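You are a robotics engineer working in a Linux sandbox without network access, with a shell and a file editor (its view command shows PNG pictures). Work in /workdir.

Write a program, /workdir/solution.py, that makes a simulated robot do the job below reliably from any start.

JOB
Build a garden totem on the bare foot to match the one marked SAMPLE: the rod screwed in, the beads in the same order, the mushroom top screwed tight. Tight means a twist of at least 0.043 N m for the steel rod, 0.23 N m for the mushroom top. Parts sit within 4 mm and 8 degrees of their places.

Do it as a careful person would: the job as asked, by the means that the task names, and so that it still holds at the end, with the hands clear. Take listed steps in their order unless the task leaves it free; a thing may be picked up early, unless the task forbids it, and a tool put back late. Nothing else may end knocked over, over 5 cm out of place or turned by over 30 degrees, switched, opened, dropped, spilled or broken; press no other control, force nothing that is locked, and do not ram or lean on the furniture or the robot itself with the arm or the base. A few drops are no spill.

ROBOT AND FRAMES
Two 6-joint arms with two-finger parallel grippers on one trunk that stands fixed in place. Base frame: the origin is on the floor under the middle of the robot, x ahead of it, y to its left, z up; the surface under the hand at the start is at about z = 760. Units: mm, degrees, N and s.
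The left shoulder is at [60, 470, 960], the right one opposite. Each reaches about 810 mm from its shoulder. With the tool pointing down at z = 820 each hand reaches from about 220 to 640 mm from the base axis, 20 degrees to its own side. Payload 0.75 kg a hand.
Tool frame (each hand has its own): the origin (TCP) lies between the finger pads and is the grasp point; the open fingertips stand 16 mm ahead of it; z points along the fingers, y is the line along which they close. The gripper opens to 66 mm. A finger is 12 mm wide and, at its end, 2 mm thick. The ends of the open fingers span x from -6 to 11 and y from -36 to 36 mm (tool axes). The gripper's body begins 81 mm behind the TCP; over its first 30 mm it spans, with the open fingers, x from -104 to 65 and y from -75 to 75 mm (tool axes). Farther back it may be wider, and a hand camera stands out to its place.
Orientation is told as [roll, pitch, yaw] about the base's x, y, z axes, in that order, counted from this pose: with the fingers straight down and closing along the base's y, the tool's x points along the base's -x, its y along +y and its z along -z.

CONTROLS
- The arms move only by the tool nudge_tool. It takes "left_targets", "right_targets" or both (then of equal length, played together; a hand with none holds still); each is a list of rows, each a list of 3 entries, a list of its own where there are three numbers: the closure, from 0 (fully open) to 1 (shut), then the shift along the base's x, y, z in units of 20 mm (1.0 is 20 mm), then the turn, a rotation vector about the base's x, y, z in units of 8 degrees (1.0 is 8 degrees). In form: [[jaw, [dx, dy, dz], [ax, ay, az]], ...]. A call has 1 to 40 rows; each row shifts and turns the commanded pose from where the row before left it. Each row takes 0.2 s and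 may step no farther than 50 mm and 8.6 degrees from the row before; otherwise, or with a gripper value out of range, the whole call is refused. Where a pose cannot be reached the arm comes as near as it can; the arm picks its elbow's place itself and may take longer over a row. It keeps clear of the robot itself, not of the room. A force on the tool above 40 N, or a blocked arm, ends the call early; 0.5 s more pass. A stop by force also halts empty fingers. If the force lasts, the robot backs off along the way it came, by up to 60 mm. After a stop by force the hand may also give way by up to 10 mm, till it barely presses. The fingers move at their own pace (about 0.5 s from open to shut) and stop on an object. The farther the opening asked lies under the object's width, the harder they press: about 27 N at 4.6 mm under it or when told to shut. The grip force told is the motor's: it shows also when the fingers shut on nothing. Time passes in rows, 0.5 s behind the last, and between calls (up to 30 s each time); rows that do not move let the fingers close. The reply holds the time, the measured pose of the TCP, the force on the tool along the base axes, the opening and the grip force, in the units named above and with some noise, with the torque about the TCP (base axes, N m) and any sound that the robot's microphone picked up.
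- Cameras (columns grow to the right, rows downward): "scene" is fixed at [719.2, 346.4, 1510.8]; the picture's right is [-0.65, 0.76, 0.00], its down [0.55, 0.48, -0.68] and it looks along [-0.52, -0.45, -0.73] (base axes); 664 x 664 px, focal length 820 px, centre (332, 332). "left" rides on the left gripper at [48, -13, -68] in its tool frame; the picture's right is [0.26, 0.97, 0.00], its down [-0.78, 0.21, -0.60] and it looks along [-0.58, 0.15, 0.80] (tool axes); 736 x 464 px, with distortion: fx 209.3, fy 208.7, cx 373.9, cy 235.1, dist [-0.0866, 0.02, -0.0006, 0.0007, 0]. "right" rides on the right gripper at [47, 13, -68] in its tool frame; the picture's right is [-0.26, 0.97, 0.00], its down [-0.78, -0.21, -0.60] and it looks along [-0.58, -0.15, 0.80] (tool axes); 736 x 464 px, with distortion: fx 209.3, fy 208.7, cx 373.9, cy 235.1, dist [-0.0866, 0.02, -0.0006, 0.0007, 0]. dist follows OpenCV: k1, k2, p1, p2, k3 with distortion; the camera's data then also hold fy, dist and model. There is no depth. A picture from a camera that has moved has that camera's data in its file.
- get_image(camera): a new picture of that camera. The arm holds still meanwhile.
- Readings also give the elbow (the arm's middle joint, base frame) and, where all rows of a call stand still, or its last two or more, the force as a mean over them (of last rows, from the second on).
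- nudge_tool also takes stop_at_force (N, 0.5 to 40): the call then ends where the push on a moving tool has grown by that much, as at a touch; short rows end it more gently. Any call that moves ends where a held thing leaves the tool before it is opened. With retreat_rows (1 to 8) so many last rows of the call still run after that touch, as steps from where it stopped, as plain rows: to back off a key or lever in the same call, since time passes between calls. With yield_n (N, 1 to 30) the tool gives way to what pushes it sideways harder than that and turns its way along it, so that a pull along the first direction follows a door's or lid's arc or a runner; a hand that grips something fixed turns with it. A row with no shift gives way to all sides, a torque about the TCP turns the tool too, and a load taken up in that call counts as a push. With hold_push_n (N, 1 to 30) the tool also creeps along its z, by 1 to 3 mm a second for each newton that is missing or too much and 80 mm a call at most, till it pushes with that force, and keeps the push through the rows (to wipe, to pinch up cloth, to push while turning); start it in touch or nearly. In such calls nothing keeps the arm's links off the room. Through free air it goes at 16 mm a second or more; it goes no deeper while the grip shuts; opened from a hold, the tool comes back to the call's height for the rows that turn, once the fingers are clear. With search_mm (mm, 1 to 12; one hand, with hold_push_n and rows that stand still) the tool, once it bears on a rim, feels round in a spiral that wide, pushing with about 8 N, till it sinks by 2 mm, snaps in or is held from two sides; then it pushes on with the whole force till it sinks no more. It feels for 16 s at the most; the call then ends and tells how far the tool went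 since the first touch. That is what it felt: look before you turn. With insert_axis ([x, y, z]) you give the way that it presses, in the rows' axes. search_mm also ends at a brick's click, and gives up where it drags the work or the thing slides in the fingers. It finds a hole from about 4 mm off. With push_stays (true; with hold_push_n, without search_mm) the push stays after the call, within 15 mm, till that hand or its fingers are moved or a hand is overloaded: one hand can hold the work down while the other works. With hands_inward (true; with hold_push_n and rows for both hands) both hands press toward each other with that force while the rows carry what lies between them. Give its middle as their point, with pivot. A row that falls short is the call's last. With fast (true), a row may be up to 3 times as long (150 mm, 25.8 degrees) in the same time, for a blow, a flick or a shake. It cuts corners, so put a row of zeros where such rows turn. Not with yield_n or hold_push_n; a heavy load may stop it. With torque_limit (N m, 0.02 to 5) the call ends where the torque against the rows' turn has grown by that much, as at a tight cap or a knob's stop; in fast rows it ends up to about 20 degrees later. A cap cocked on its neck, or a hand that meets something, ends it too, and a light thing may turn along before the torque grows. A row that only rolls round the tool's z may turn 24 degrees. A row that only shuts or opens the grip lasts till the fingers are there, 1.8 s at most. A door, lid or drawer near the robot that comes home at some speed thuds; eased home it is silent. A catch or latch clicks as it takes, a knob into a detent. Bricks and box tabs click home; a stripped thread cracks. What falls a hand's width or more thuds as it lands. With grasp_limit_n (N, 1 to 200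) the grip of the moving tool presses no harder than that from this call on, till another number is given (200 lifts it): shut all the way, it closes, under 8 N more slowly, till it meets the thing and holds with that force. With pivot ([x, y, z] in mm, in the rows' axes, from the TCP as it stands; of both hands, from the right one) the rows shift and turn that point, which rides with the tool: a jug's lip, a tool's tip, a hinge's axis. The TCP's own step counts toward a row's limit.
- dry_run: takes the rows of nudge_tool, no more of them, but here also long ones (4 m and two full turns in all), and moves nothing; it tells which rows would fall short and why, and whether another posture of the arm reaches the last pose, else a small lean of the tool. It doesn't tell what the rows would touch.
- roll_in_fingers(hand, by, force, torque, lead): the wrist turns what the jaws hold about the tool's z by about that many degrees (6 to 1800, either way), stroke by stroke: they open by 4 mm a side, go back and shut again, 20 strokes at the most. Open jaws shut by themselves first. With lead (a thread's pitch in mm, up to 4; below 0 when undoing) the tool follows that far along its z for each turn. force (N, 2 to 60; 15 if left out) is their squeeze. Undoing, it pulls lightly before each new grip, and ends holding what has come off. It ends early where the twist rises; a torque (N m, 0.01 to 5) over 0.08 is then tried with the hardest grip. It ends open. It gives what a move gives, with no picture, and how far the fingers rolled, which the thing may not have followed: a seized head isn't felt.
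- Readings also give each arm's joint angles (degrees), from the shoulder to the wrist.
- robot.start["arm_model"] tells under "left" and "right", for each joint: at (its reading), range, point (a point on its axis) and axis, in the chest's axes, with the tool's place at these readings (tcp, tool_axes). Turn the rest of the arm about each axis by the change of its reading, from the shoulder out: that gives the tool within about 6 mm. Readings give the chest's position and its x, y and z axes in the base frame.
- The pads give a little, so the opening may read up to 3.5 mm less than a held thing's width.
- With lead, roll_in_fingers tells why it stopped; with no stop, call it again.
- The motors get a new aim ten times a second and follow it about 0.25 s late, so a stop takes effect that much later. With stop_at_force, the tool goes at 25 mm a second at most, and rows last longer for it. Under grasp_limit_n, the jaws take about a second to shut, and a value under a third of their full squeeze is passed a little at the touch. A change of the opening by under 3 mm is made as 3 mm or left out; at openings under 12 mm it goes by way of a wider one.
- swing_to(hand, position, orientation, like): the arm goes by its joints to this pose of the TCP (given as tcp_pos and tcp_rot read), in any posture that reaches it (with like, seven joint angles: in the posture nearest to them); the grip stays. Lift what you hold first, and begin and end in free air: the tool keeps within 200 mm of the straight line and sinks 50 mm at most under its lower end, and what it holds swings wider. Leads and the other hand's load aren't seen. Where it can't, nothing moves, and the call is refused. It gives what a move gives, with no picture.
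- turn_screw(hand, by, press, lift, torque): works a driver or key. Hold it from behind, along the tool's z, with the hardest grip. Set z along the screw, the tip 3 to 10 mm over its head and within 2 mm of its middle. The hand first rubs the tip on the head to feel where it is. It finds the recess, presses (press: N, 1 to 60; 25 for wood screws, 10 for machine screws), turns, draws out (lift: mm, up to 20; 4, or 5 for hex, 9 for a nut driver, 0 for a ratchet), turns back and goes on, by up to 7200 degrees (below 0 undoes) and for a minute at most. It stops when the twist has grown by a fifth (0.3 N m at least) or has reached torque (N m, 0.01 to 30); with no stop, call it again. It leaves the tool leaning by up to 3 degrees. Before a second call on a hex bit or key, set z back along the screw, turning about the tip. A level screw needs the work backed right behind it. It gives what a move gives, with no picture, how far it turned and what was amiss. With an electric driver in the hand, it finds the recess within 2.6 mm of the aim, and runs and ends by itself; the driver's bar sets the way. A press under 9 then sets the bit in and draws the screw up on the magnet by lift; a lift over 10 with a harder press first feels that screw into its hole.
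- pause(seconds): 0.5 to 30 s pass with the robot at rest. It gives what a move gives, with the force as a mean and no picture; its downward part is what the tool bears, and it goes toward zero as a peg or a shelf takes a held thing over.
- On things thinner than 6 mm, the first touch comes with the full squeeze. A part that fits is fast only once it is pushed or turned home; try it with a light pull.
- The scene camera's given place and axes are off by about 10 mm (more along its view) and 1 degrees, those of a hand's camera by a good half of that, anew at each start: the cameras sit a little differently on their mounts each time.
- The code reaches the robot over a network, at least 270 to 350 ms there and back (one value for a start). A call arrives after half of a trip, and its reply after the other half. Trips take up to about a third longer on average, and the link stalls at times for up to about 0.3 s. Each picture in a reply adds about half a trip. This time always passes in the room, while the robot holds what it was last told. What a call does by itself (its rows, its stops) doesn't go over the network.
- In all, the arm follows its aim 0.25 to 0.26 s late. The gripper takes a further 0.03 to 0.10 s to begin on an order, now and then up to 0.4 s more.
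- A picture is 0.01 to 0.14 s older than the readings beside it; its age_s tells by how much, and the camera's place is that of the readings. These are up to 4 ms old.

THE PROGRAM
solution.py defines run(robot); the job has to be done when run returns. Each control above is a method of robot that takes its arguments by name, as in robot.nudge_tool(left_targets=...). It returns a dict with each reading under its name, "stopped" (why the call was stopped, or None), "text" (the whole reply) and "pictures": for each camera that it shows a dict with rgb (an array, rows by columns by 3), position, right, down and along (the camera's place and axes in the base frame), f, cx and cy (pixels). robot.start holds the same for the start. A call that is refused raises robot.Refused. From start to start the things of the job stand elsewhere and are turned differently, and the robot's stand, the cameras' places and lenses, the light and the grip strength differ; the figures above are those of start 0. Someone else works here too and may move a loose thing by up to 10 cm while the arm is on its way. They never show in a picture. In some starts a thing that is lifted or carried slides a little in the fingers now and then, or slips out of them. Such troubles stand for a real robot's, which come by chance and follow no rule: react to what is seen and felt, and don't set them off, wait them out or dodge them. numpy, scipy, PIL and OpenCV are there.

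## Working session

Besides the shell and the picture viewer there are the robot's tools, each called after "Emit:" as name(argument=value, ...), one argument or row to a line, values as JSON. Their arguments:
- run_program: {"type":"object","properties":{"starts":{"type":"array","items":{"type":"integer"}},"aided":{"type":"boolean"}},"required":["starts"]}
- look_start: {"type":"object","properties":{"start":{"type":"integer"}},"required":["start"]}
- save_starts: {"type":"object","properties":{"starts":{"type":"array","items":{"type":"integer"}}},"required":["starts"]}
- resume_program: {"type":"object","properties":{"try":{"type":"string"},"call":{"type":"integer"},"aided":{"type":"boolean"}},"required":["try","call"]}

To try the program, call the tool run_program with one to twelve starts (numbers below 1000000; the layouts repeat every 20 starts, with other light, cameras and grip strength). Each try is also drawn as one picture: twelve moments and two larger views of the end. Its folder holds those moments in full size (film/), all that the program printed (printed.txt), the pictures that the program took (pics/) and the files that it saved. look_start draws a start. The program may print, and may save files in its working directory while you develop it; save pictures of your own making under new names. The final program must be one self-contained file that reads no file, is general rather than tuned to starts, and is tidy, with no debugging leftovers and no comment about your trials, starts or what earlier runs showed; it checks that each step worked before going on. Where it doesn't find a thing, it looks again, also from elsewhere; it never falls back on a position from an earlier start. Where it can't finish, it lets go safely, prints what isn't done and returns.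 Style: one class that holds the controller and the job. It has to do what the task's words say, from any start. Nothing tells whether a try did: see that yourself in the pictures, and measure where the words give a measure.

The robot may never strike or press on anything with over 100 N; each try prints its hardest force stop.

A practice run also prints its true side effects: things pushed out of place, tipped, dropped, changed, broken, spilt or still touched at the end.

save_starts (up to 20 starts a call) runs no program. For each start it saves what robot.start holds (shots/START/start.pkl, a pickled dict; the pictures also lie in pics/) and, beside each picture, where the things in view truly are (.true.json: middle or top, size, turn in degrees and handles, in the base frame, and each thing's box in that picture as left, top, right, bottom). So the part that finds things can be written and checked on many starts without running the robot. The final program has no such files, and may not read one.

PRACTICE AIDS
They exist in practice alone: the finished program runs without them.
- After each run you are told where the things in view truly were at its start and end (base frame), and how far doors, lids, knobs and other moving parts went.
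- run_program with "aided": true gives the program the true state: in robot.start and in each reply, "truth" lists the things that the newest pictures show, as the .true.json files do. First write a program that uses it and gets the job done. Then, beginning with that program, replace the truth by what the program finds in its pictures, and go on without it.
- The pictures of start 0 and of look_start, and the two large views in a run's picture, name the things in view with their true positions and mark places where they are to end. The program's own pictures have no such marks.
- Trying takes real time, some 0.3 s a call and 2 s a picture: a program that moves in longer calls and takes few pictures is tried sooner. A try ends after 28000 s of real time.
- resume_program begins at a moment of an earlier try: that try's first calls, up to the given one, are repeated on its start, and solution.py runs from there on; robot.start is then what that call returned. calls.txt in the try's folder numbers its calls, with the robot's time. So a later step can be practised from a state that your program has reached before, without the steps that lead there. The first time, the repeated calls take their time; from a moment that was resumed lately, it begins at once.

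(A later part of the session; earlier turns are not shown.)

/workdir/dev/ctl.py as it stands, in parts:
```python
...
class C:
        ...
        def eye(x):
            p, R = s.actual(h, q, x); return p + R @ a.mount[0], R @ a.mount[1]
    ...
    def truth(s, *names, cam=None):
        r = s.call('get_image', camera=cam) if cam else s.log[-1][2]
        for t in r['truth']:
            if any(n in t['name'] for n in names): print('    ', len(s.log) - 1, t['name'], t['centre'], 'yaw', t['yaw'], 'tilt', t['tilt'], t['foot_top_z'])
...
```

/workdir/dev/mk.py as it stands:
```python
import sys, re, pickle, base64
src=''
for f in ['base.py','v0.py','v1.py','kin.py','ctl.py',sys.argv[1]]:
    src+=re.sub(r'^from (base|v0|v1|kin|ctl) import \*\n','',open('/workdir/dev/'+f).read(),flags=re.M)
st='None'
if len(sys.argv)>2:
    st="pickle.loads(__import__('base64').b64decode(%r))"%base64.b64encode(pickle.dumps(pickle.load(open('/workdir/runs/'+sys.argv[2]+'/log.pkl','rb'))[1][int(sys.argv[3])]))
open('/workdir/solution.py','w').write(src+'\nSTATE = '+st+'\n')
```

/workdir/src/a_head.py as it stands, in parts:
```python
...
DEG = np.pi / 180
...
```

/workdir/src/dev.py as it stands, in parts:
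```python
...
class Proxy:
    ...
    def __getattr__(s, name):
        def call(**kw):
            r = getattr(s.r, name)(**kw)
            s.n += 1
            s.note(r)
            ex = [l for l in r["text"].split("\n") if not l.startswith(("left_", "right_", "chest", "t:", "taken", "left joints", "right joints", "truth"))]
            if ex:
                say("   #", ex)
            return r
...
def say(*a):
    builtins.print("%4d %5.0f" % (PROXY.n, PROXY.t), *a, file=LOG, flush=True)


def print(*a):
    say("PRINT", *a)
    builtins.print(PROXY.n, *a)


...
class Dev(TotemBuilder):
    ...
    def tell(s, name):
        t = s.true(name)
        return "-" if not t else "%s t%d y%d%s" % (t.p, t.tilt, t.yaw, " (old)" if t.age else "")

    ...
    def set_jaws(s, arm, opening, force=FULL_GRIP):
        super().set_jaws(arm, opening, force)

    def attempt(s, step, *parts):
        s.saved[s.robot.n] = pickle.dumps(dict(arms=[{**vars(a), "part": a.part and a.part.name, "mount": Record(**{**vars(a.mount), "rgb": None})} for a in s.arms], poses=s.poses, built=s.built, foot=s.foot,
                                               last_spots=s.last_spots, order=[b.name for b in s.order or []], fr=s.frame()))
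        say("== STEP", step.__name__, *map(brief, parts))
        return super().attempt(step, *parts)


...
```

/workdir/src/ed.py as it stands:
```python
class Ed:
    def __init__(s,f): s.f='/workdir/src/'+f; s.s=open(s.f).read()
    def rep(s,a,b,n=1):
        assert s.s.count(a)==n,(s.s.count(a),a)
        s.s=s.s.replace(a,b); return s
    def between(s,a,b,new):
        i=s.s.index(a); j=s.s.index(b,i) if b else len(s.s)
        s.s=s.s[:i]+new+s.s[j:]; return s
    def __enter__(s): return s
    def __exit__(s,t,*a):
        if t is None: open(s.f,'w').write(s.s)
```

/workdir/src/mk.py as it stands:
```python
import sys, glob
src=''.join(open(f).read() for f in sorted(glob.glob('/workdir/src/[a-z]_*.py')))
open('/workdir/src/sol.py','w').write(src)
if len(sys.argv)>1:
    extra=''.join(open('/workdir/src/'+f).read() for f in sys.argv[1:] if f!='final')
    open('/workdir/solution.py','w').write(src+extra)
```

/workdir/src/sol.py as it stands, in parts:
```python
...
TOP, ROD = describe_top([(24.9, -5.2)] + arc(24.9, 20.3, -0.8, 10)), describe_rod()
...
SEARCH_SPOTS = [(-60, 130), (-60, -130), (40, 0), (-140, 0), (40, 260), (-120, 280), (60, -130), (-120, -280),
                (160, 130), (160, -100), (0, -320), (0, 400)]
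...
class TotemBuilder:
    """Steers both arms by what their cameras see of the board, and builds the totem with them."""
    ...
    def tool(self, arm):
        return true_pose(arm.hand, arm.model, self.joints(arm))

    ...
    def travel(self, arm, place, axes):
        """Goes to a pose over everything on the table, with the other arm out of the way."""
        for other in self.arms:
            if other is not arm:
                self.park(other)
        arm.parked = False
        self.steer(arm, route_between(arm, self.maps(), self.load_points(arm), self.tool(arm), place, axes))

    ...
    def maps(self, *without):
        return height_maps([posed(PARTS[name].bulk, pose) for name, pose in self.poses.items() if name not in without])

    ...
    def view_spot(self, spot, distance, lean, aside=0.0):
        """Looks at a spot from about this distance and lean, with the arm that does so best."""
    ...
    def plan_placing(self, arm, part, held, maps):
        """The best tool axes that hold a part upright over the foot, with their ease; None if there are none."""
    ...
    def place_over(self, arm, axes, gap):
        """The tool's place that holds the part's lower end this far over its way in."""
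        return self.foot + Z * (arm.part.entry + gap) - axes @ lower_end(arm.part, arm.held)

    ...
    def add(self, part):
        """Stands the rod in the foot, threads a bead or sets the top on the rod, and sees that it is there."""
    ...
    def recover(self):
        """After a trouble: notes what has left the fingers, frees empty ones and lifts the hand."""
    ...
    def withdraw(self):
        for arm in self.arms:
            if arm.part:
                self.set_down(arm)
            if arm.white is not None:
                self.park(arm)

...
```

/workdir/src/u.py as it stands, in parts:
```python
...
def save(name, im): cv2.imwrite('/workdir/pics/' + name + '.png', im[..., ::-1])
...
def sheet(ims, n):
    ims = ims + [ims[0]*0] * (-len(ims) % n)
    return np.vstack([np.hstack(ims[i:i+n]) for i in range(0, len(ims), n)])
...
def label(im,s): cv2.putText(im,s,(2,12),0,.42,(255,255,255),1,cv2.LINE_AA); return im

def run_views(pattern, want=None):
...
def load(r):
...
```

```bash
cd /workdir; cat src/b_cam.py; cat src/t10.py
```

```text
# Cameras and edges

def make_view(picture):
    left, _, right = np.linalg.svd(np.array([picture[k] for k in ("right", "down", "along")], float).T)
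    return Record(eye=np.array(picture["position"], float), axes=left @ right,
                  focal=np.array([picture["f"], picture.get("fy", picture["f"])]),
                  middle=np.array([picture["cx"], picture["cy"]]) - 0.5,
                  dist=np.array(picture.get("dist", [0] * 5), float),
                  rgb=picture["rgb"].astype(np.float32))


def placed(view, eye, axes):
    return Record(**{**vars(view), "eye": eye, "axes": axes})


def shifted(view, step):
    return placed(view, view.eye + step[:3], turn(step[3:6]) @ view.axes)


def relative(view, origin, axes):
    """The same view, told in the frame that has this origin and these axes."""
    return placed(view, (view.eye - origin) @ axes, axes.T @ view.axes)


def lens(view, points):
    """Pixels of points given in the camera's own axes."""
    depth = np.maximum(points[..., 2], 1e-3)
    x, y = points[..., 0] / depth, points[..., 1] / depth
    k1, k2, p1, p2, k3 = view.dist
    r = np.minimum(x * x + y * y, 25.0)
    gain = 1 + r * (k1 + r * (k2 + r * k3))
    bent = [x * gain + 2 * p1 * x * y + p2 * (r + 2 * x * x), y * gain + p1 * (r + 2 * y * y) + 2 * p2 * x * y]
    return np.stack(bent, -1) * view.focal + view.middle


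def project(view, points):
    return lens(view, (points - view.eye) @ view.axes)


def rays(view, pixels):
    way = np.c_[(pixels - view.middle) / view.focal, np.ones(len(pixels))]
    for _ in range(8):
        r = (way[:, :2] ** 2).sum(1, keepdims=True)
        way[:, :2] -= (lens(view, way) - pixels) / view.focal / (1 + r * (3 * view.dist[0] + 5 * view.dist[1] * r))
    return unit(way @ view.axes.T)


def in_picture(view, pixels, border=3):
    return ((pixels > border) & (pixels < np.array(view.rgb.shape[1::-1]) - 1 - border)).all(-1)


def pick_up_colours(image, pixels):
    flat = pixels.reshape(len(pixels), -1, 2).astype(np.float32)
    found = cv2.remap(image, flat, None, cv2.INTER_LINEAR, borderMode=cv2.BORDER_REPLICATE)
    return found.reshape(pixels.shape[:-1] + image.shape[2:])


def covered_by(view, corners):
    """The pixels that a convex body with these corners takes up."""
    mask = np.zeros(view.rgb.shape[:2], np.uint8)
    corners = corners[(corners - view.eye) @ view.axes[:, 2] > 10]
    if len(corners):
        cv2.fillConvexPoly(mask, cv2.convexHull(project(view, corners).clip(-2000, 2000).astype(np.int32)), 1)
    return mask > 0


def tone(colour):
    """Brightness, redness against blue and greenness, all as logarithms."""
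    red, green, blue = np.moveaxis(np.log(np.maximum(colour, 0) + 0.08), -1, 0)
    return np.stack([(red + green + blue) / 3, red - blue, green - (red + blue) / 2], -1)


def alike(tone_a, tone_b, sharpness=0.5):
    return np.exp(-sharpness * (((tone_a - tone_b) / TONE_SPREAD) ** 2).sum(-1))


def solid(corners, paint=None, sunk=0.0, edged=True):
    """A convex body. It shows through what lies less than `sunk` before it."""
    hull = ConvexHull(corners)
    face, k = np.nonzero(hull.neighbors > np.arange(len(hull.neighbors))[:, None])
    middle = corners.mean(0)
    return Record(ends=corners[np.stack([hull.simplices[face, (k + 1) % 3], hull.simplices[face, (k + 2) % 3]])],
                  sides=hull.equations[np.stack([face, hull.neighbors[face, k]])],
                  walls=np.unique(hull.equations.round(5), axis=0), paint=paint, sunk=sunk, edged=edged,
                  corners=corners, middle=middle, radius=np.linalg.norm(corners - middle, axis=1).max())


def cast(solids, eye, ways):
    """For each ray, the index of the first solid it meets (or -1) and how much that face looks up."""
    nearest, which, upward = np.full(len(ways), np.inf), np.full(len(ways), -1), np.ones(len(ways))
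    for index, body in enumerate(solids):
        toward = body.middle - eye
        near = np.nonzero(toward @ toward - np.maximum(ways @ toward, 0) ** 2 < body.radius ** 2)[0]
        if not len(near):
            continue
        rate = ways[near] @ body.walls[:, :3].T
        depth = -(body.walls @ np.r_[eye, 1]) / np.where(np.abs(rate) < 1e-9, 1e-9, rate)
        entering = np.where(rate < 0, depth, -np.inf)
        enter, leave = entering.max(1), np.where(rate >= 0, depth, np.inf).min(1)
        hit = (enter < leave) & (enter > 0) & (enter - body.sunk < nearest[near])
        nearest[near[hit]], which[near[hit]] = enter[hit] - body.sunk, index
        upward[near[hit]] = body.walls[entering.argmax(1)[hit], 2]
    return which, upward


def edges_at(view, points, outward, **more):
    """Those outline points that lie in the picture, with their pixels and outward normals there."""
    pixels = project(view, points)
    along = unit(project(view, points + 0.05 * np.cross(unit(points - view.eye), outward)) - pixels)
    normals = along[:, ::-1] * [1, -1]
    normals *= np.sign(((project(view, points + 0.05 * outward) - pixels) * normals).sum(1))[:, None]
    seen = in_picture(view, pixels) & ((points - view.eye) @ view.axes[:, 2] > 10)
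    return subset(Record(points=points, pixels=pixels, normals=normals, **more), seen)


def subset(edges, keep):
    return Record(**{name: value[keep] for name, value in vars(edges).items()})


def outline(solids, view, gap=3.0):
    """Points, `gap` pixels apart, on the visible outlines, with the colours expected on both sides."""
    points, outward, owner = [], [], []
    for index, body in enumerate(solids):
        facing = body.sides @ np.r_[view.eye, 1] > 0
        start, end = body.ends[:, (facing[0] != facing[1]) & body.edged]
        toward = (start + end) / 2 - view.eye
        across = np.cross(end - start, toward)
        size = np.linalg.norm(across, axis=1) / np.maximum((toward ** 2).sum(1), 900) * view.focal[0] / gap
        passed = np.r_[0, np.cumsum(size)]
        marks = np.arange(0.5, passed[-1])
        k = np.searchsorted(passed, marks) - 1
        points.append(start[k] + ((marks - passed[k]) / size[k])[:, None] * (end - start)[k])
        outward.append(unit(across[k]) * np.sign(((points[-1] - body.middle) * across[k]).sum(1))[:, None])
        owner += [index] * len(k)
    edges = edges_at(view, np.concatenate(points), np.concatenate(outward), owner=np.array(owner, int))
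    (inner, inner_up), (outer, outer_up), (beyond, _) = (
        cast(solids, view.eye, rays(view, edges.pixels + step * edges.normals)) for step in (-0.8, 0.8, 2.5))
    paints = np.array([PAINT[body.paint] for body in solids] + [PAINT[None]], float)
    edges.inside, edges.outside = (paints[which] * (SHADE + (1 - SHADE) * np.clip(up, 0, 1)[:, None])
                                   for which, up in ((inner, inner_up), (outer, outer_up)))
    edges.behind = outer
    return subset(edges, (inner == edges.owner) & (outer != inner) & (outer == beyond))


def cross_sections(image, edges, reach):
    """The picture across each edge point, in half pixels from `reach` + 2 inside to as far outside."""
    line = edges.pixels[:, None] + np.arange(-reach - 2, reach + 2.1, 0.5)[:, None] * edges.normals[:, None]
    along = edges.normals[:, None, ::-1] * [1, -1]
    return sum(pick_up_colours(image, line + k * along) for k in (-1, 0, 1)) / 3


def slopes(sections):
    return (sections[:, 4:] + 2 * sections[:, 3:-1] - 2 * sections[:, 1:-3] - sections[:, :-4]) / 4


def best_steps(slope, full, trust):
    """Offsets and weights of the four likeliest steps in each cross section."""
    before, here, after = slope[:, 1:-3], slope[:, 2:-2], slope[:, 3:-1]
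    offsets = (np.arange(here.shape[1]) - (here.shape[1] - 1) / 2) / 2
    offsets = offsets + np.clip((before - after) / np.minimum(before + after - 2 * here, -1e-9), -1, 1) / 4
    weights = np.where((here >= before) & (here > after), np.clip(here / full, 0, 1) * trust, 0)
    order = np.argsort(-weights, 1)[:, :4]
    return np.take_along_axis(offsets, order, 1), np.take_along_axis(weights, order, 1)


def fit_edges(edges, steps, pixels_for, state, prior, blurs):
    """Moves the state so that the edge points meet their steps; returns it, its covariance, the weights."""
    offsets, strengths = steps
    rows, probe = np.arange(len(offsets)), 1e-3 * np.sqrt(np.diag(prior))
    firmness = np.linalg.inv(prior)

    def offset_for(x):
        return ((pixels_for(x) - edges.pixels) * edges.normals).sum(1)

    def match(now, blur):
        misses = offsets - now[:, None]
        weights = strengths / (1 + (misses / blur) ** 2) ** 2
        best = weights.argmax(1)
        return misses[rows, best], weights[rows, best]

    for blur in blurs:
        now = offset_for(state)
        jacobian = np.stack([offset_for(state + step) - now for step in np.diag(probe)], 1) / probe
        miss, weight = match(now, blur)
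        weighted = jacobian.T * weight / max(blur, 1.0) ** 2
        covariance = np.linalg.inv(weighted @ jacobian + firmness)
        state = state + covariance @ (weighted @ miss - firmness @ state)
    return state, covariance, match(offset_for(state), 1.0)[1]


FIT_STAGES = ((8, (4, 3, 2, 1.5)), (3, (1.2, 0.8, 0.6, 0.6)))  # reach and blurs, in pixels


# The fingers

def finger_corners(opening, back=-22.0):
    """Both fingers in the tool's frame, from their tips to z = back."""
    share = (16 - back) / 38
    tip = box((-1.0, 8.8), (0.05, 1.95), (16,))
    root = tip + share * (box((-14.4, 16.6), (3.7, 18.4), (-22,)) - tip)
    finger = np.r_[tip, root] + Y * opening / 2
    return finger, finger * [1, -1, 1]


def find_mount(view, opening):
    """Corrects a view, told in the tool's frame, by where the dark fingers show in it."""
    fingers, light = [solid(corners) for corners in finger_corners(opening)], view.rgb.max(-1)
    shade = np.percentile(light[np.any([covered_by(view, body.corners) for body in fingers], 0)], 30)
    backdrop = np.clip((cv2.GaussianBlur(light, (0, 0), 1.0) / shade - 1.4) / 1.2, 0, 1).astype(np.float32)
    spread = np.repeat([6, 0.01], 3)

    def finger_edges(step):
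        found = outline(fingers, shifted(view, step))
        return subset(found, (found.points[:, 2] > -20) & (found.behind < 0))

    def sharpened(state):
        for reach, blurs in FIT_STAGES:
            edges = finger_edges(state)
            behind = cross_sections(backdrop, edges, reach)
            trust = (1 - behind[:, :-8]) * (0.2 + 0.8 * behind[:, 8:])
            steps = best_steps(slopes(cross_sections(light, edges, reach)), shade / 3, trust)
            state, _, weights = fit_edges(edges, steps, lambda x: project(shifted(view, x), edges.points), state,
                                          np.diag(spread ** 2), blurs)
        return weights.mean() - 0.002 * ((state / spread) ** 2).sum(), state

    some, shifts = subset(finger_edges(np.zeros(6)), slice(None, None, 4)), box(*[np.arange(-22.5, 23, 1.5)] * 3)
    pixels = project(view, some.points - shifts[:, None])
    inner, outer = (pick_up_colours(backdrop, pixels + step * some.normals) for step in (-3, 3))
    contrast, fits = (outer - inner).mean(1), []
    for _ in range(6):
        shift = shifts[contrast.argmax()]
        contrast[np.linalg.norm(shifts - shift, axis=1) < 4] = -1
        fits.append(sharpened(np.r_[shift, 0, 0, 0]))
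    return shifted(view, max(fits, key=lambda fit: fit[0])[1])


# The board

def board_solids():
    """The foot's four solids first, then the board's wood, then the rest."""
    rounded = np.concatenate([corner + lathe([(2.4, 0), (2.4, 15.6), (1.7, 17.3), (0.6, 18)], 8)
                              for corner in box((-37.5, 37.5), (-37.5, 37.5), (0,))])
    disc = lathe([(32, 18), (32, FOOT_HEIGHT - 0.2)])
    stack = lathe([(25, FOOT_HEIGHT), (26, 65), (25, 180), (12, SAMPLE_HEIGHT)], 16)
    solids = [solid(rounded, "stone"), solid(disc, "stone"),
              solid(lathe([(32, FOOT_HEIGHT - 0.2), (32, FOOT_HEIGHT)]), "stone", 0.5),
              solid(lathe([(4.35, 28.2), (4.35, 28.3)], 20), "hole", 5),
              solid(box(*zip(BOARD_MIN, BOARD_MAX), (-BOARD_THICKNESS, 0)), "wood"),
              solid(box((-400, 500), (-500, 500), (-20, -BOARD_THICKNESS)), "paper", edged=False),
              solid(box((-40.2, -15.9), (-228, -142.2), (0, 0.3)), "label"),
              solid(rounded + SAMPLE, "stone"), solid(disc + SAMPLE, "stone"), solid(stack + SAMPLE, edged=False),
              solid(box((-12.6, 12.6), (-12.6, 12.6), (0, 30)) + HOLDER, "brown")]
    for corner in box((-1, 1), (-1, 1), (1,)):
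        solids += [solid(box((13.1, 51), (41, 51), (0, 6.2)) * corner, "brown"),
                   solid(box((41, 51), (13.1, 41), (0, 6.2)) * corner, "brown")]
    return solids


BOARD, FOOT_SOLIDS, WOOD, SAMPLE_STACK = board_solids(), 4, 4, 9
ROD_SOCKETS = [BOARD[1].corners, BOARD[10].corners]


def measure_white(view):
    """The colour of the foot's grey in this picture, judged by the board's wood; None if little shows."""
    pixels = box(range(4, view.rgb.shape[1], 8), range(4, view.rgb.shape[0], 8), (0,))[:, :2]
    colours = pick_up_colours(view.rgb, pixels)[cast(BOARD, view.eye, rays(view, pixels))[0] == WOOD]
    red, green, blue = colours.T
    wood = colours[(red > 90) & (red > 1.2 * blue) & (red < 1.6 * green)]
    return np.median(wood, 0) / PAINT["wood"] if len(wood) > 40 else None


def board_edges(view, solids, gap=3.0, contrast=0.08):
    edges = outline(solids, view, gap)
    known = np.array([body.paint is not None for body in solids] + [False])[edges.behind]
    return subset(edges, known & (np.abs(edges.inside - edges.outside).max(1) > contrast))


def guess_board_poses(view, count=4):
    """Likely places and turns of the board, for a view told in the base frame."""
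    cell, reach = 4.0, 32
    xs, ys = np.arange(60, 900, cell), np.arange(-600, 600, cell)
    ground = box(xs, ys, (BOARD_LEVEL + 10,)).reshape(len(xs), len(ys), 3)
    pixels = project(view, ground)
    colours = pick_up_colours(cv2.GaussianBlur(view.rgb, (0, 0), 0.8), pixels)
    seen = in_picture(view, pixels) & (colours.max(-1) > 60)
    redness = np.where(seen, tone(colours / 170)[..., 1], np.median(tone(colours[seen] / 170)[:, 1]))
    patch = box(*[np.arange(-reach, reach + 1) * cell] * 2, (0,))
    ring = (np.linalg.norm(patch, axis=1) < 75).reshape(2 * reach + 1, -1)
    scores = []
    for yaw in np.arange(0, 90, 7.5) * DEG:
        paints = cast(BOARD[:WOOD + 1] + BOARD[-8:], 2000 * Z, unit(patch @ about_z(yaw) - 2000 * Z))[0]
        stone = (paints < FOOT_SOLIDS).reshape(ring.shape)
        pattern = (stone[ring].mean() - stone) * ring
        scores.append(cv2.filter2D(np.clip(redness, *np.percentile(redness[seen], [2, 80])), -1, pattern))
    best, yaws, guesses = np.max(scores, 0), np.argmax(scores, 0) * 7.5 * DEG, []
    for _ in range(count):
        spot = np.unravel_index(best.argmax(), best.shape)
        guesses += [np.r_[ground[spot][:2], BOARD_LEVEL, wrap(yaws[spot] + k * np.pi / 2)] for k in range(4)]
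        best[np.linalg.norm(ground - ground[spot], axis=-1) < 60] = -np.inf
    return guesses


def search_board(view, rounds=6):
    """A rough correction of a view that may be some degrees off, by random trials, and its merit."""
    edges = board_edges(view, BOARD, 4, 0.2)
    if len(edges.points) < 30:
        return np.zeros(6), 0.0
    inside, outside = tone(edges.inside), tone(edges.outside)
    tones = tone(cv2.GaussianBlur(view.rgb, (0, 0), 1.5) / view.white).astype(np.float32)
    chance, spread = np.random.default_rng(0), np.repeat([8, 0.06], 3)
    trials = chance.normal(size=(200 * rounds, 6)) * spread
    for _ in range(rounds):
        pixels = lens(view, (edges.points - view.eye - trials[:, None, :3]) @ (turn(trials[:, 3:]) @ view.axes))
        inner, outer = (pick_up_colours(tones, pixels + step * edges.normals) for step in (-3, 3))
        agreement = (alike(inner, inside, 0.25) * alike(outer, outside, 0.25)
                     - alike(inner, outside, 0.25) * alike(outer, inside, 0.25))
        merit = agreement.mean(1) - 0.002 * ((trials / spread) ** 2).sum(1)
        best = trials[np.argsort(-merit)[:25]]
        scatter = np.cov(best.T) * 0.4 + np.diag((spread * 0.05) ** 2)
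        trials = np.r_[best, best[chance.integers(0, 12, 300)] + chance.multivariate_normal(np.zeros(6), scatter, 300)]
    return best[0], merit.max()


def fit_board(view, solids, step, prior):
    """Fits the view's correction (six numbers) and the loose foot's shift and turn in its cleats (three)."""
    state, covariance, weights = np.r_[step, 0, 0, 0], prior, np.zeros(0)

    def pixels_for(x):
        on_foot = (edges.owner < FOOT_SOLIDS)[:, None]
        return project(shifted(view, x), np.where(on_foot, edges.points @ about_z(-x[8]) + x[6:] * FLAT, edges.points))

    for reach, blurs in FIT_STAGES:
        edges = board_edges(shifted(view, state), solids)
        if len(edges.points) < 10:
            break
        edges.pixels = pixels_for(state)
        sections = cross_sections(view.rgb, edges, reach) / view.white
        change = edges.outside - edges.inside
        change = unit(change - 0.7 * change.mean(1, keepdims=True))
        change -= 0.5 * change.mean(1, keepdims=True)
        tones = tone(sections)
        trust = (alike(tones[:, :-8], tone(edges.inside)[:, None], 0.25)
                 * alike(tones[:, 8:], tone(edges.outside)[:, None], 0.25))
        steps = best_steps(slopes((sections * change[:, None]).sum(-1)), 0.03, trust)
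        state, covariance, weights = fit_edges(edges, steps, pixels_for, state, prior, blurs)
        weights = weights[np.median(sections.max(-1), 1) > 0.35]
    return state, covariance, weights.sum() / (len(weights) + 40)


from u import *
import sys
class Fake:
    Refused=ValueError
def builder(i):
    s,T=shot(i); o,B=board_of(T); r=Fake(); r.start=s; b=TotemBuilder.__new__(TotemBuilder); b.robot=r; b.reply=s
    b.arms=[Record(hand=h,model=np.r_[np.zeros(6),o,heading(B[:,0])],parked=False,part=None,mount=relative(make_view(s['pictures'][h]),*read_pose(s,h))) for h in SHOULDER]
    b.foot=np.zeros(3); b.poses={ROD.name: upright_at(HOLDER + Z * ROD_LENGTH / 2)}; b.built=[]; b.order=BEADS; b.last_spots={}
    for k,v in things(T,o,B).items():
        if k=='rod': continue
        p=v.p; ax=Z
        if v.tilt>2:
            d=np.array([p[0]-np.clip(p[0],-110,50),p[1]-np.clip(p[1],-205,205),0]); d=unit(d) if d.any() else X
            if v.tilt>80: d=circle(12)[int(sys.argv[1]) if len(sys.argv)>1 else 0]
            ax=Z*np.cos(v.tilt*DEG)+d*np.sin(v.tilt*DEG)
        b.poses[K[k].name]=Record(place=p,axes=tilt_to(ax))
    return b
def desc(b,arm,A): 
    az=heading(np.cross(A[:,1],Z)); return '%s az%4d l%3d'%(arm.hand[0],wrap(az-heading(-shoulder_of(arm)))/DEG,np.arctan2(A[:,2]@unit(np.cross(A[:,1],Z)),-A[2,2])/DEG)
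if __name__=='__main__':
  for i in (16,2,15):
    b=builder(i); out=[]; t=time.time()
    for part in [ROD]+BEADS+[TOP]:
        try:
            g=b.plan_grasp(part,b.poses[part.name]); g.held=pinched(g.pose,g); del b.poses[part.name]
            pl=b.plan_placing(g.arm,part,g.held,b.maps(*b.built))
            out.append('%s %.1f: %s>%s'%(part.name[:2],g.ease,desc(b,g.arm,g.axes),desc(b,g.arm,pl.axes)[2:] if pl else 'NONE %d'%(upright_grip(part,g.held)[0]/DEG)))
            if not pl:
                g.arm.part,g.arm.held=part,g.held; p,A=b.plan_setting_down(g.arm); c=p+A@g.held.place; g2=b.plan_grasp(part,upright_at(c*FLAT+Z*part.height/2))
                out.append('DOWN %s %s again %s %s'%(c.round(),desc(b,g.arm,A),desc(b,g2.arm,g2.axes),bool(b.plan_placing(g2.arm,part,pinched(g2.pose,g2),b.maps(*b.built)))))
        except RuntimeError as e: out.append(str(e).upper())
        b.poses[part.name]=upright_at(Z*b.seat(part)); b.built.append(part.name)
        if part is ROD or part is TOP:
            p=b.plan_strokes(part); out.append('[%s %d]'%(desc(b,p.arm,p.sweep[0]),p.angle/DEG))
    print(i,' | '.join(out),'%.0fs'%(time.time()-t),flush=True)
```

```bash
cd /workdir/src; python3 mk.py; cat > t40.py <<'E'
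from u import *
R=run_views('02[2-5]*', lambda r: 'steel rod' in r.truth and r.truth['steel rod']['tilt']>30 and r.truth['steel rod']['age']==0 and not r.part)
print(len(R))
for r in R: print(r.tag, r.truth['steel rod']['p'], r.truth['steel rod']['tilt'], r.truth['steel rod']['yaw'], r.eye.round())
E
python3 t40.py | head -70
```

```text
98
024/17:174 [-60. 140.   4.] 90 -127.0 [-188.  238.  285.]
024/17:176 [-60. 140.   4.] 90 -127.0 [-136.  191.  283.]
024/17:178 [-60. 140.   4.] 90 -127.0 [-148.   -6.  258.]
024/17:180 [-60. 140.   4.] 90 -127.0 [-72. 103. 260.]
024/17:182 [-60. 140.   4.] 90 -127.0 [-196.   80.  286.]
024/17:184 [-60. 140.   4.] 90 -127.0 [-53. 290. 283.]
024/17:186 [-60. 140.   4.] 90 -127.0 [-209.  322.  284.]
024/17:188 [-60. 140.   4.] 90 -127.0 [-74.  20. 223.]
024/17:191 [-60. 140.   4.] 90 -127.0 [-194. -340.  284.]
024/17:194 [-60. 140.   4.] 90 -127.0 [ 24. 196. 258.]
024/17:196 [-60. 140.   4.] 90 -127.0 [ 13.  31. 224.]
024/17:199 [-60. 140.   4.] 90 -127.0 [ -89. -364.  284.]
024/17:202 [-60. 140.   4.] 90 -127.0 [-98. 406. 284.]
024/17:206 [-60. 140.   4.] 90 -127.0 [-87.  82. 240.]
024/17:208 [-60. 140.   4.] 90 -127.0 [-85.  86. 233.]
024/17:210 [-60. 140.   4.] 90 -127.0 [-121.   23.  231.]
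024/17:212 [-60. 140.   4.] 90 -127.0 [-22. 121. 233.]
024/17:216 [-60. 140.   4.] 90 -127.0 [-87.  86. 231.]
024/17:218 [-60. 140.   4.] 90 -127.0 [-121.   22.  233.]
024/17:220 [-60. 140.   4.] 90 -127.0 [-21. 120. 234.]
024/17:223 [-60. 140.   4.] 90 -127.0 [-53.  35. 265.]
024/17:226 [-60. 140.   4.] 90 -127.0 [-58. -24. 207.]
024/17:228 [-60. 140.   4.] 90 -127.0 [ -0.  63. 208.]
024/17:234 [-60. 140.   4.] 90 -127.0 [-86.  84. 232.]
024/17:236 [-60. 140.   4.] 90 -127.0 [-120.   20.  231.]
024/17:238 [-60. 140.   4.] 90 -127.0 [-21. 121. 233.]
024/17:242 [-60. 140.   4.] 90 -127.0 [-87.  85. 232.]
024/17:244 [-60. 140.   4.] 90 -127.0 [-120.   21.  231.]
024/17:246 [-60. 140.   4.] 90 -127.0 [-23. 120. 233.]
024/17:249 [-60. 140.   4.] 90 -127.0 [-53.  34. 266.]
024/17:252 [-60. 140.   4.] 90 -127.0 [-58. -23. 204.]
024/17:254 [-60. 140.   4.] 90 -127.0 [ -1.  62. 206.]
024/17:260 [-60. 140.   4.] 90 -127.0 [-88.  87. 232.]
024/17:262 [-60. 140.   4.] 90 -127.0 [-119.   21.  233.]
024/17:264 [-60. 140.   4.] 90 -127.0 [-22. 119. 233.]
024/17:267 [-60. 140.   4.] 90 -127.0 [-53.  36. 262.]
024/17:270 [-60. 140.   4.] 90 -127.0 [-58. -24. 205.]
024/17:272 [-60. 140.   4.] 90 -127.0 [ -0.  63. 207.]
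024/17:278 [-60. 140.   4.] 90 -127.0 [-88.  86. 232.]
024/17:280 [-60. 140.   4.] 90 -127.0 [-120.   21.  231.]
024/17:282 [-60. 140.   4.] 90 -127.0 [-22. 120. 232.]
024/19:124 [-85.15 212.13   4.  ] 90 159.0 [-208.  124.  283.]
024/19:126 [-85.15 212.13   4.  ] 90 159.0 [-212.  130.  260.]
024/19:128 [-85.15 212.13   4.  ] 90 159.0 [-203.  -73.  259.]
024/19:130 [-85.15 212.13   4.  ] 90 159.0 [-157.   40.  224.]
024/19:132 [-85.15 212.13   4.  ] 90 159.0 [-235.   25.  285.]
024/19:135 [-85.15 212.13   4.  ] 90 159.0 [ 46. 359. 284.]
024/19:137 [-85.15 212.13   4.  ] 90 159.0 [-89. 361. 284.]
024/19:140 [-85.15 212.13   4.  ] 90 159.0 [-129.  -61.  224.]
024/19:142 [-85.15 212.13   4.  ] 90 159.0 [-245. -192.  263.]
024/19:145 [-85.15 212.13   4.  ] 90 159.0 [127. 280. 258.]
024/19:148 [-85.15 212.13   4.  ] 90 159.0 [-200. -186.  272.]
024/19:151 [-85.15 212.13   4.  ] 90 159.0 [  2. 497. 283.]
024/19:155 [-85.15 212.13   4.  ] 90 159.0 [  6. 166. 181.]
024/19:157 [-85.15 212.13   4.  ] 90 159.0 [-84. 270. 258.]
024/19:159 [-85.15 212.13   4.  ] 90 159.0 [-44. 280. 259.]
024/19:162 [-85.15 212.13   4.  ] 90 159.0 [-199.  -70.  257.]
024/19:164 [-85.15 212.13   4.  ] 90 159.0 [-156.   40.  224.]
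024/19:166 [-85.15 212.13   4.  ] 90 159.0 [-236.   24.  283.]
024/19:169 [-85.15 212.13   4.  ] 90 159.0 [ 34. 358. 286.]
024/19:171 [-85.15 212.13   4.  ] 90 159.0 [-97. 374. 283.]
024/19:174 [-85.15 212.13   4.  ] 90 159.0 [-128.  -61.  222.]
024/19:176 [-85.15 212.13   4.  ] 90 159.0 [-244. -191.  259.]
024/19:179 [-85.15 212.13   4.  ] 90 159.0 [125. 279. 257.]
024/19:182 [-85.15 212.13   4.  ] 90 159.0 [-200. -185.  269.]
024/19:185 [-85.15 212.13   4.  ] 90 159.0 [  1. 498. 284.]
024/19:189 [-85.15 212.13   4.  ] 90 159.0 [  1. 167. 180.]
024/19:191 [-85.15 212.13   4.  ] 90 159.0 [-85. 269. 260.]
024/19:193 [-85.15 212.13   4.  ] 90 159.0 [-44. 281. 258.]
```

```bash
cd /workdir/src; cat > t40.py <<'E'
from u import *
R=run_views('02[2-5]*', lambda r: 'steel rod' in r.truth and r.truth['steel rod']['tilt']>30 and r.truth['steel rod']['age']==0 and not r.part)
print(sorted(set(r.dir for r in R)))
want=['024/17:174','024/17:176','024/17:206','024/19:124','024/19:157']+[r.tag for r in R if '024/8' in r.tag][:1]
ims=[label(np.clip(load(r).rgb,0,255).astype(np.uint8),r.tag) for r in R if r.tag in want]
save('lying',sheet(ims,2))
E
python3 t40.py
```

```text
['/workdir/runs/024_start17', '/workdir/runs/024_start19']
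```

View /workdir/pics/lying.png

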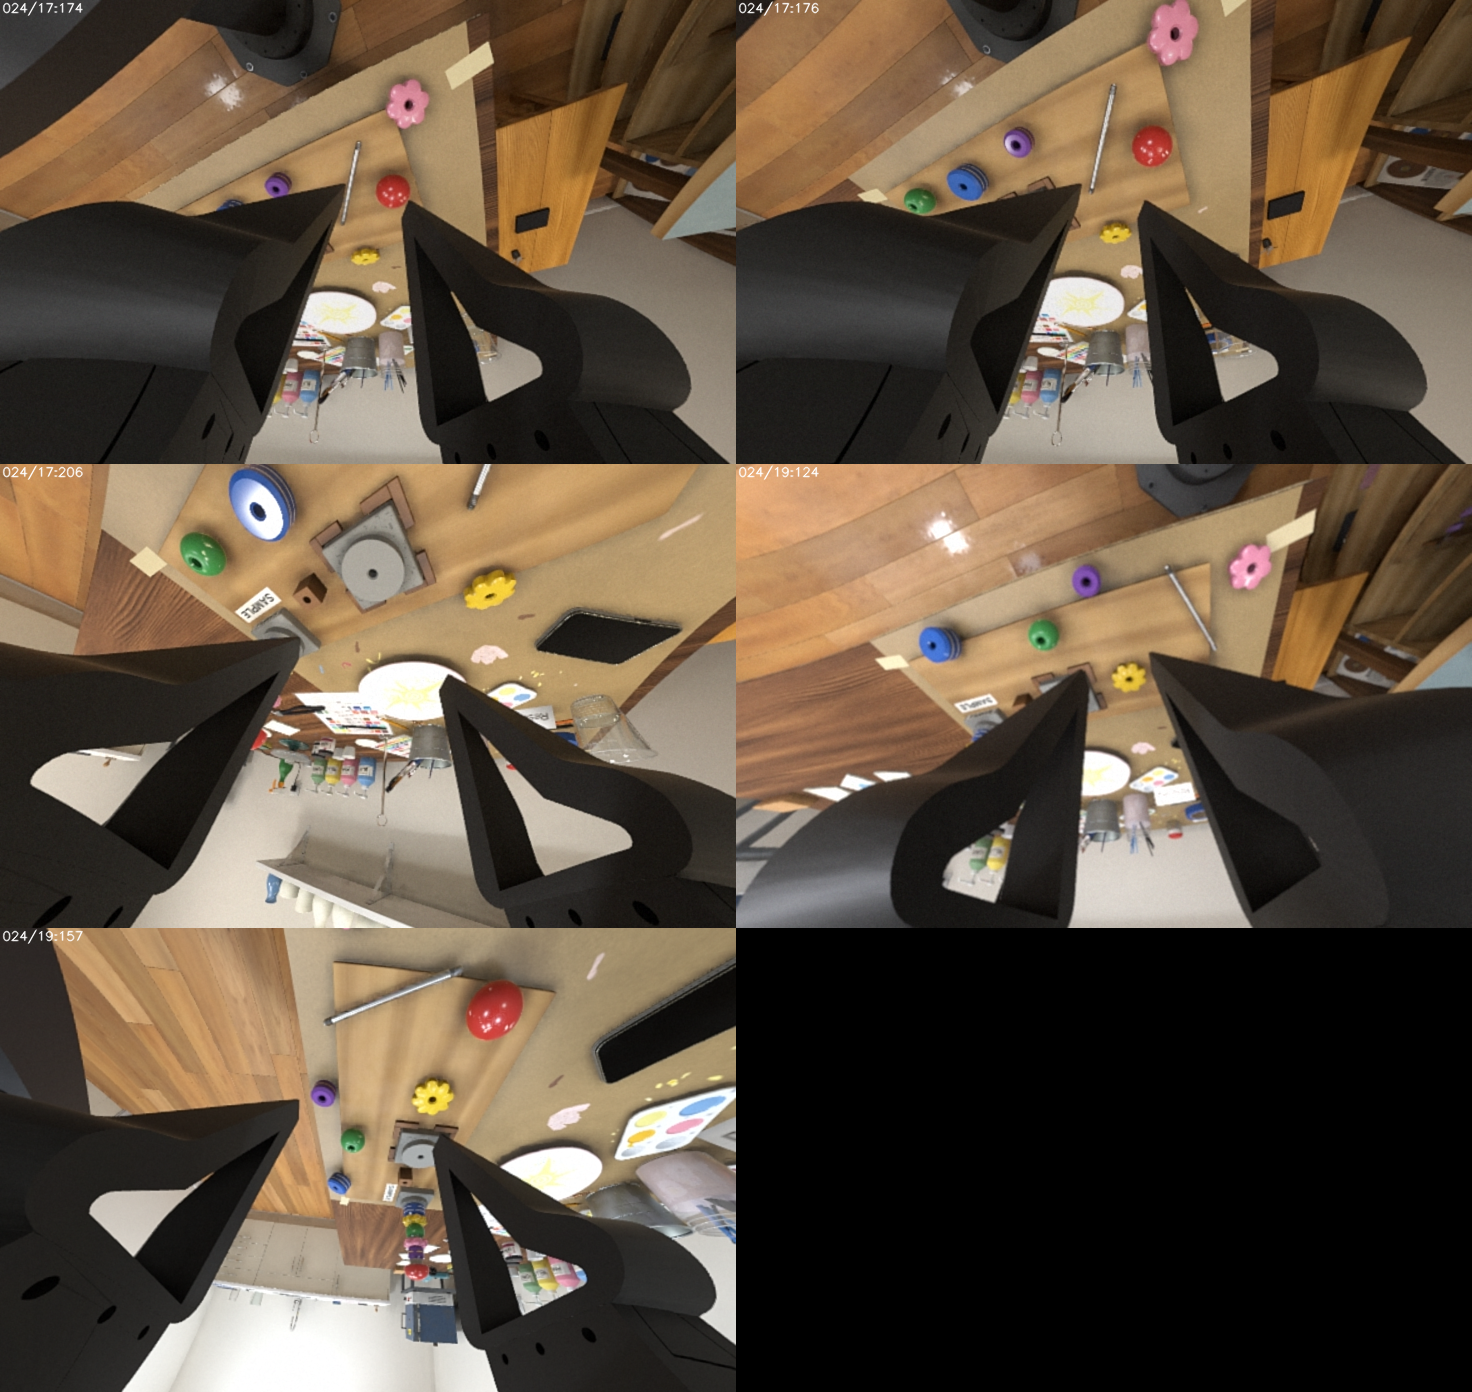

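```bash
cd /workdir/src; cat mk.py; python3 - <<'E'
from ed import *
with Ed('dev.py') as e:
    e.rep('"right joints", "truth"))]','"right joints", "truth", "stops so far"))]')
E
cat > p5.py <<'E'

# experiment: let the rod fall, then search
_pick, _attempt = Dev.pick_up, TotemBuilder.attempt
CHANCE = None
def pick_up(s, part):
    global CHANCE
    if part is not ROD or CHANCE is not None: return _pick(s, part)
    CHANCE = np.random.default_rng(int(abs(s.robot.start["left_tcp_pos"][0] * 1000 + s.robot.start["right_tcp_pos"][2] * 10)))
    kind = CHANCE.integers(0, 4)
    ROD.hover = [14, 30, 90, 90][kind]
    arm = _pick(s, part); ROD.hover = 90.0
    if kind == 3:
        plan = s.plan_placing(arm, part, arm.held, s.maps())
        s.travel(arm, (s.place_over(arm, plan.axes, 90) + s.tool(arm).place * 0.6) / 1.6, plan.axes)
    say("DROP kind", kind)
    s.set_jaws(arm, 14)
    raise RuntimeError("test drop")
Dev.pick_up = pick_up
def build(s):
    s.attempt(s.find_board)
    try: s.add(ROD)
    except RuntimeError: pass
    s.recover()
    for spot in [s.last_spots[ROD.name][:2]] + SEARCH_SPOTS[:7]:
        s.view_spot(np.r_[spot, 0.0], 300, 5 * DEG)
        say("rod", s.tell(ROD.name))
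    s.withdraw()
Dev.build = build
E
python3 mk.py dev.py p5.py
```

```text
import sys, glob
src=''.join(open(f).read() for f in sorted(glob.glob('/workdir/src/[a-z]_*.py')))
open('/workdir/src/sol.py','w').write(src)
if len(sys.argv)>1:
    extra=''.join(open('/workdir/src/'+f).read() for f in sys.argv[1:] if f!='final')
    open('/workdir/solution.py','w').write(src+extra)
```

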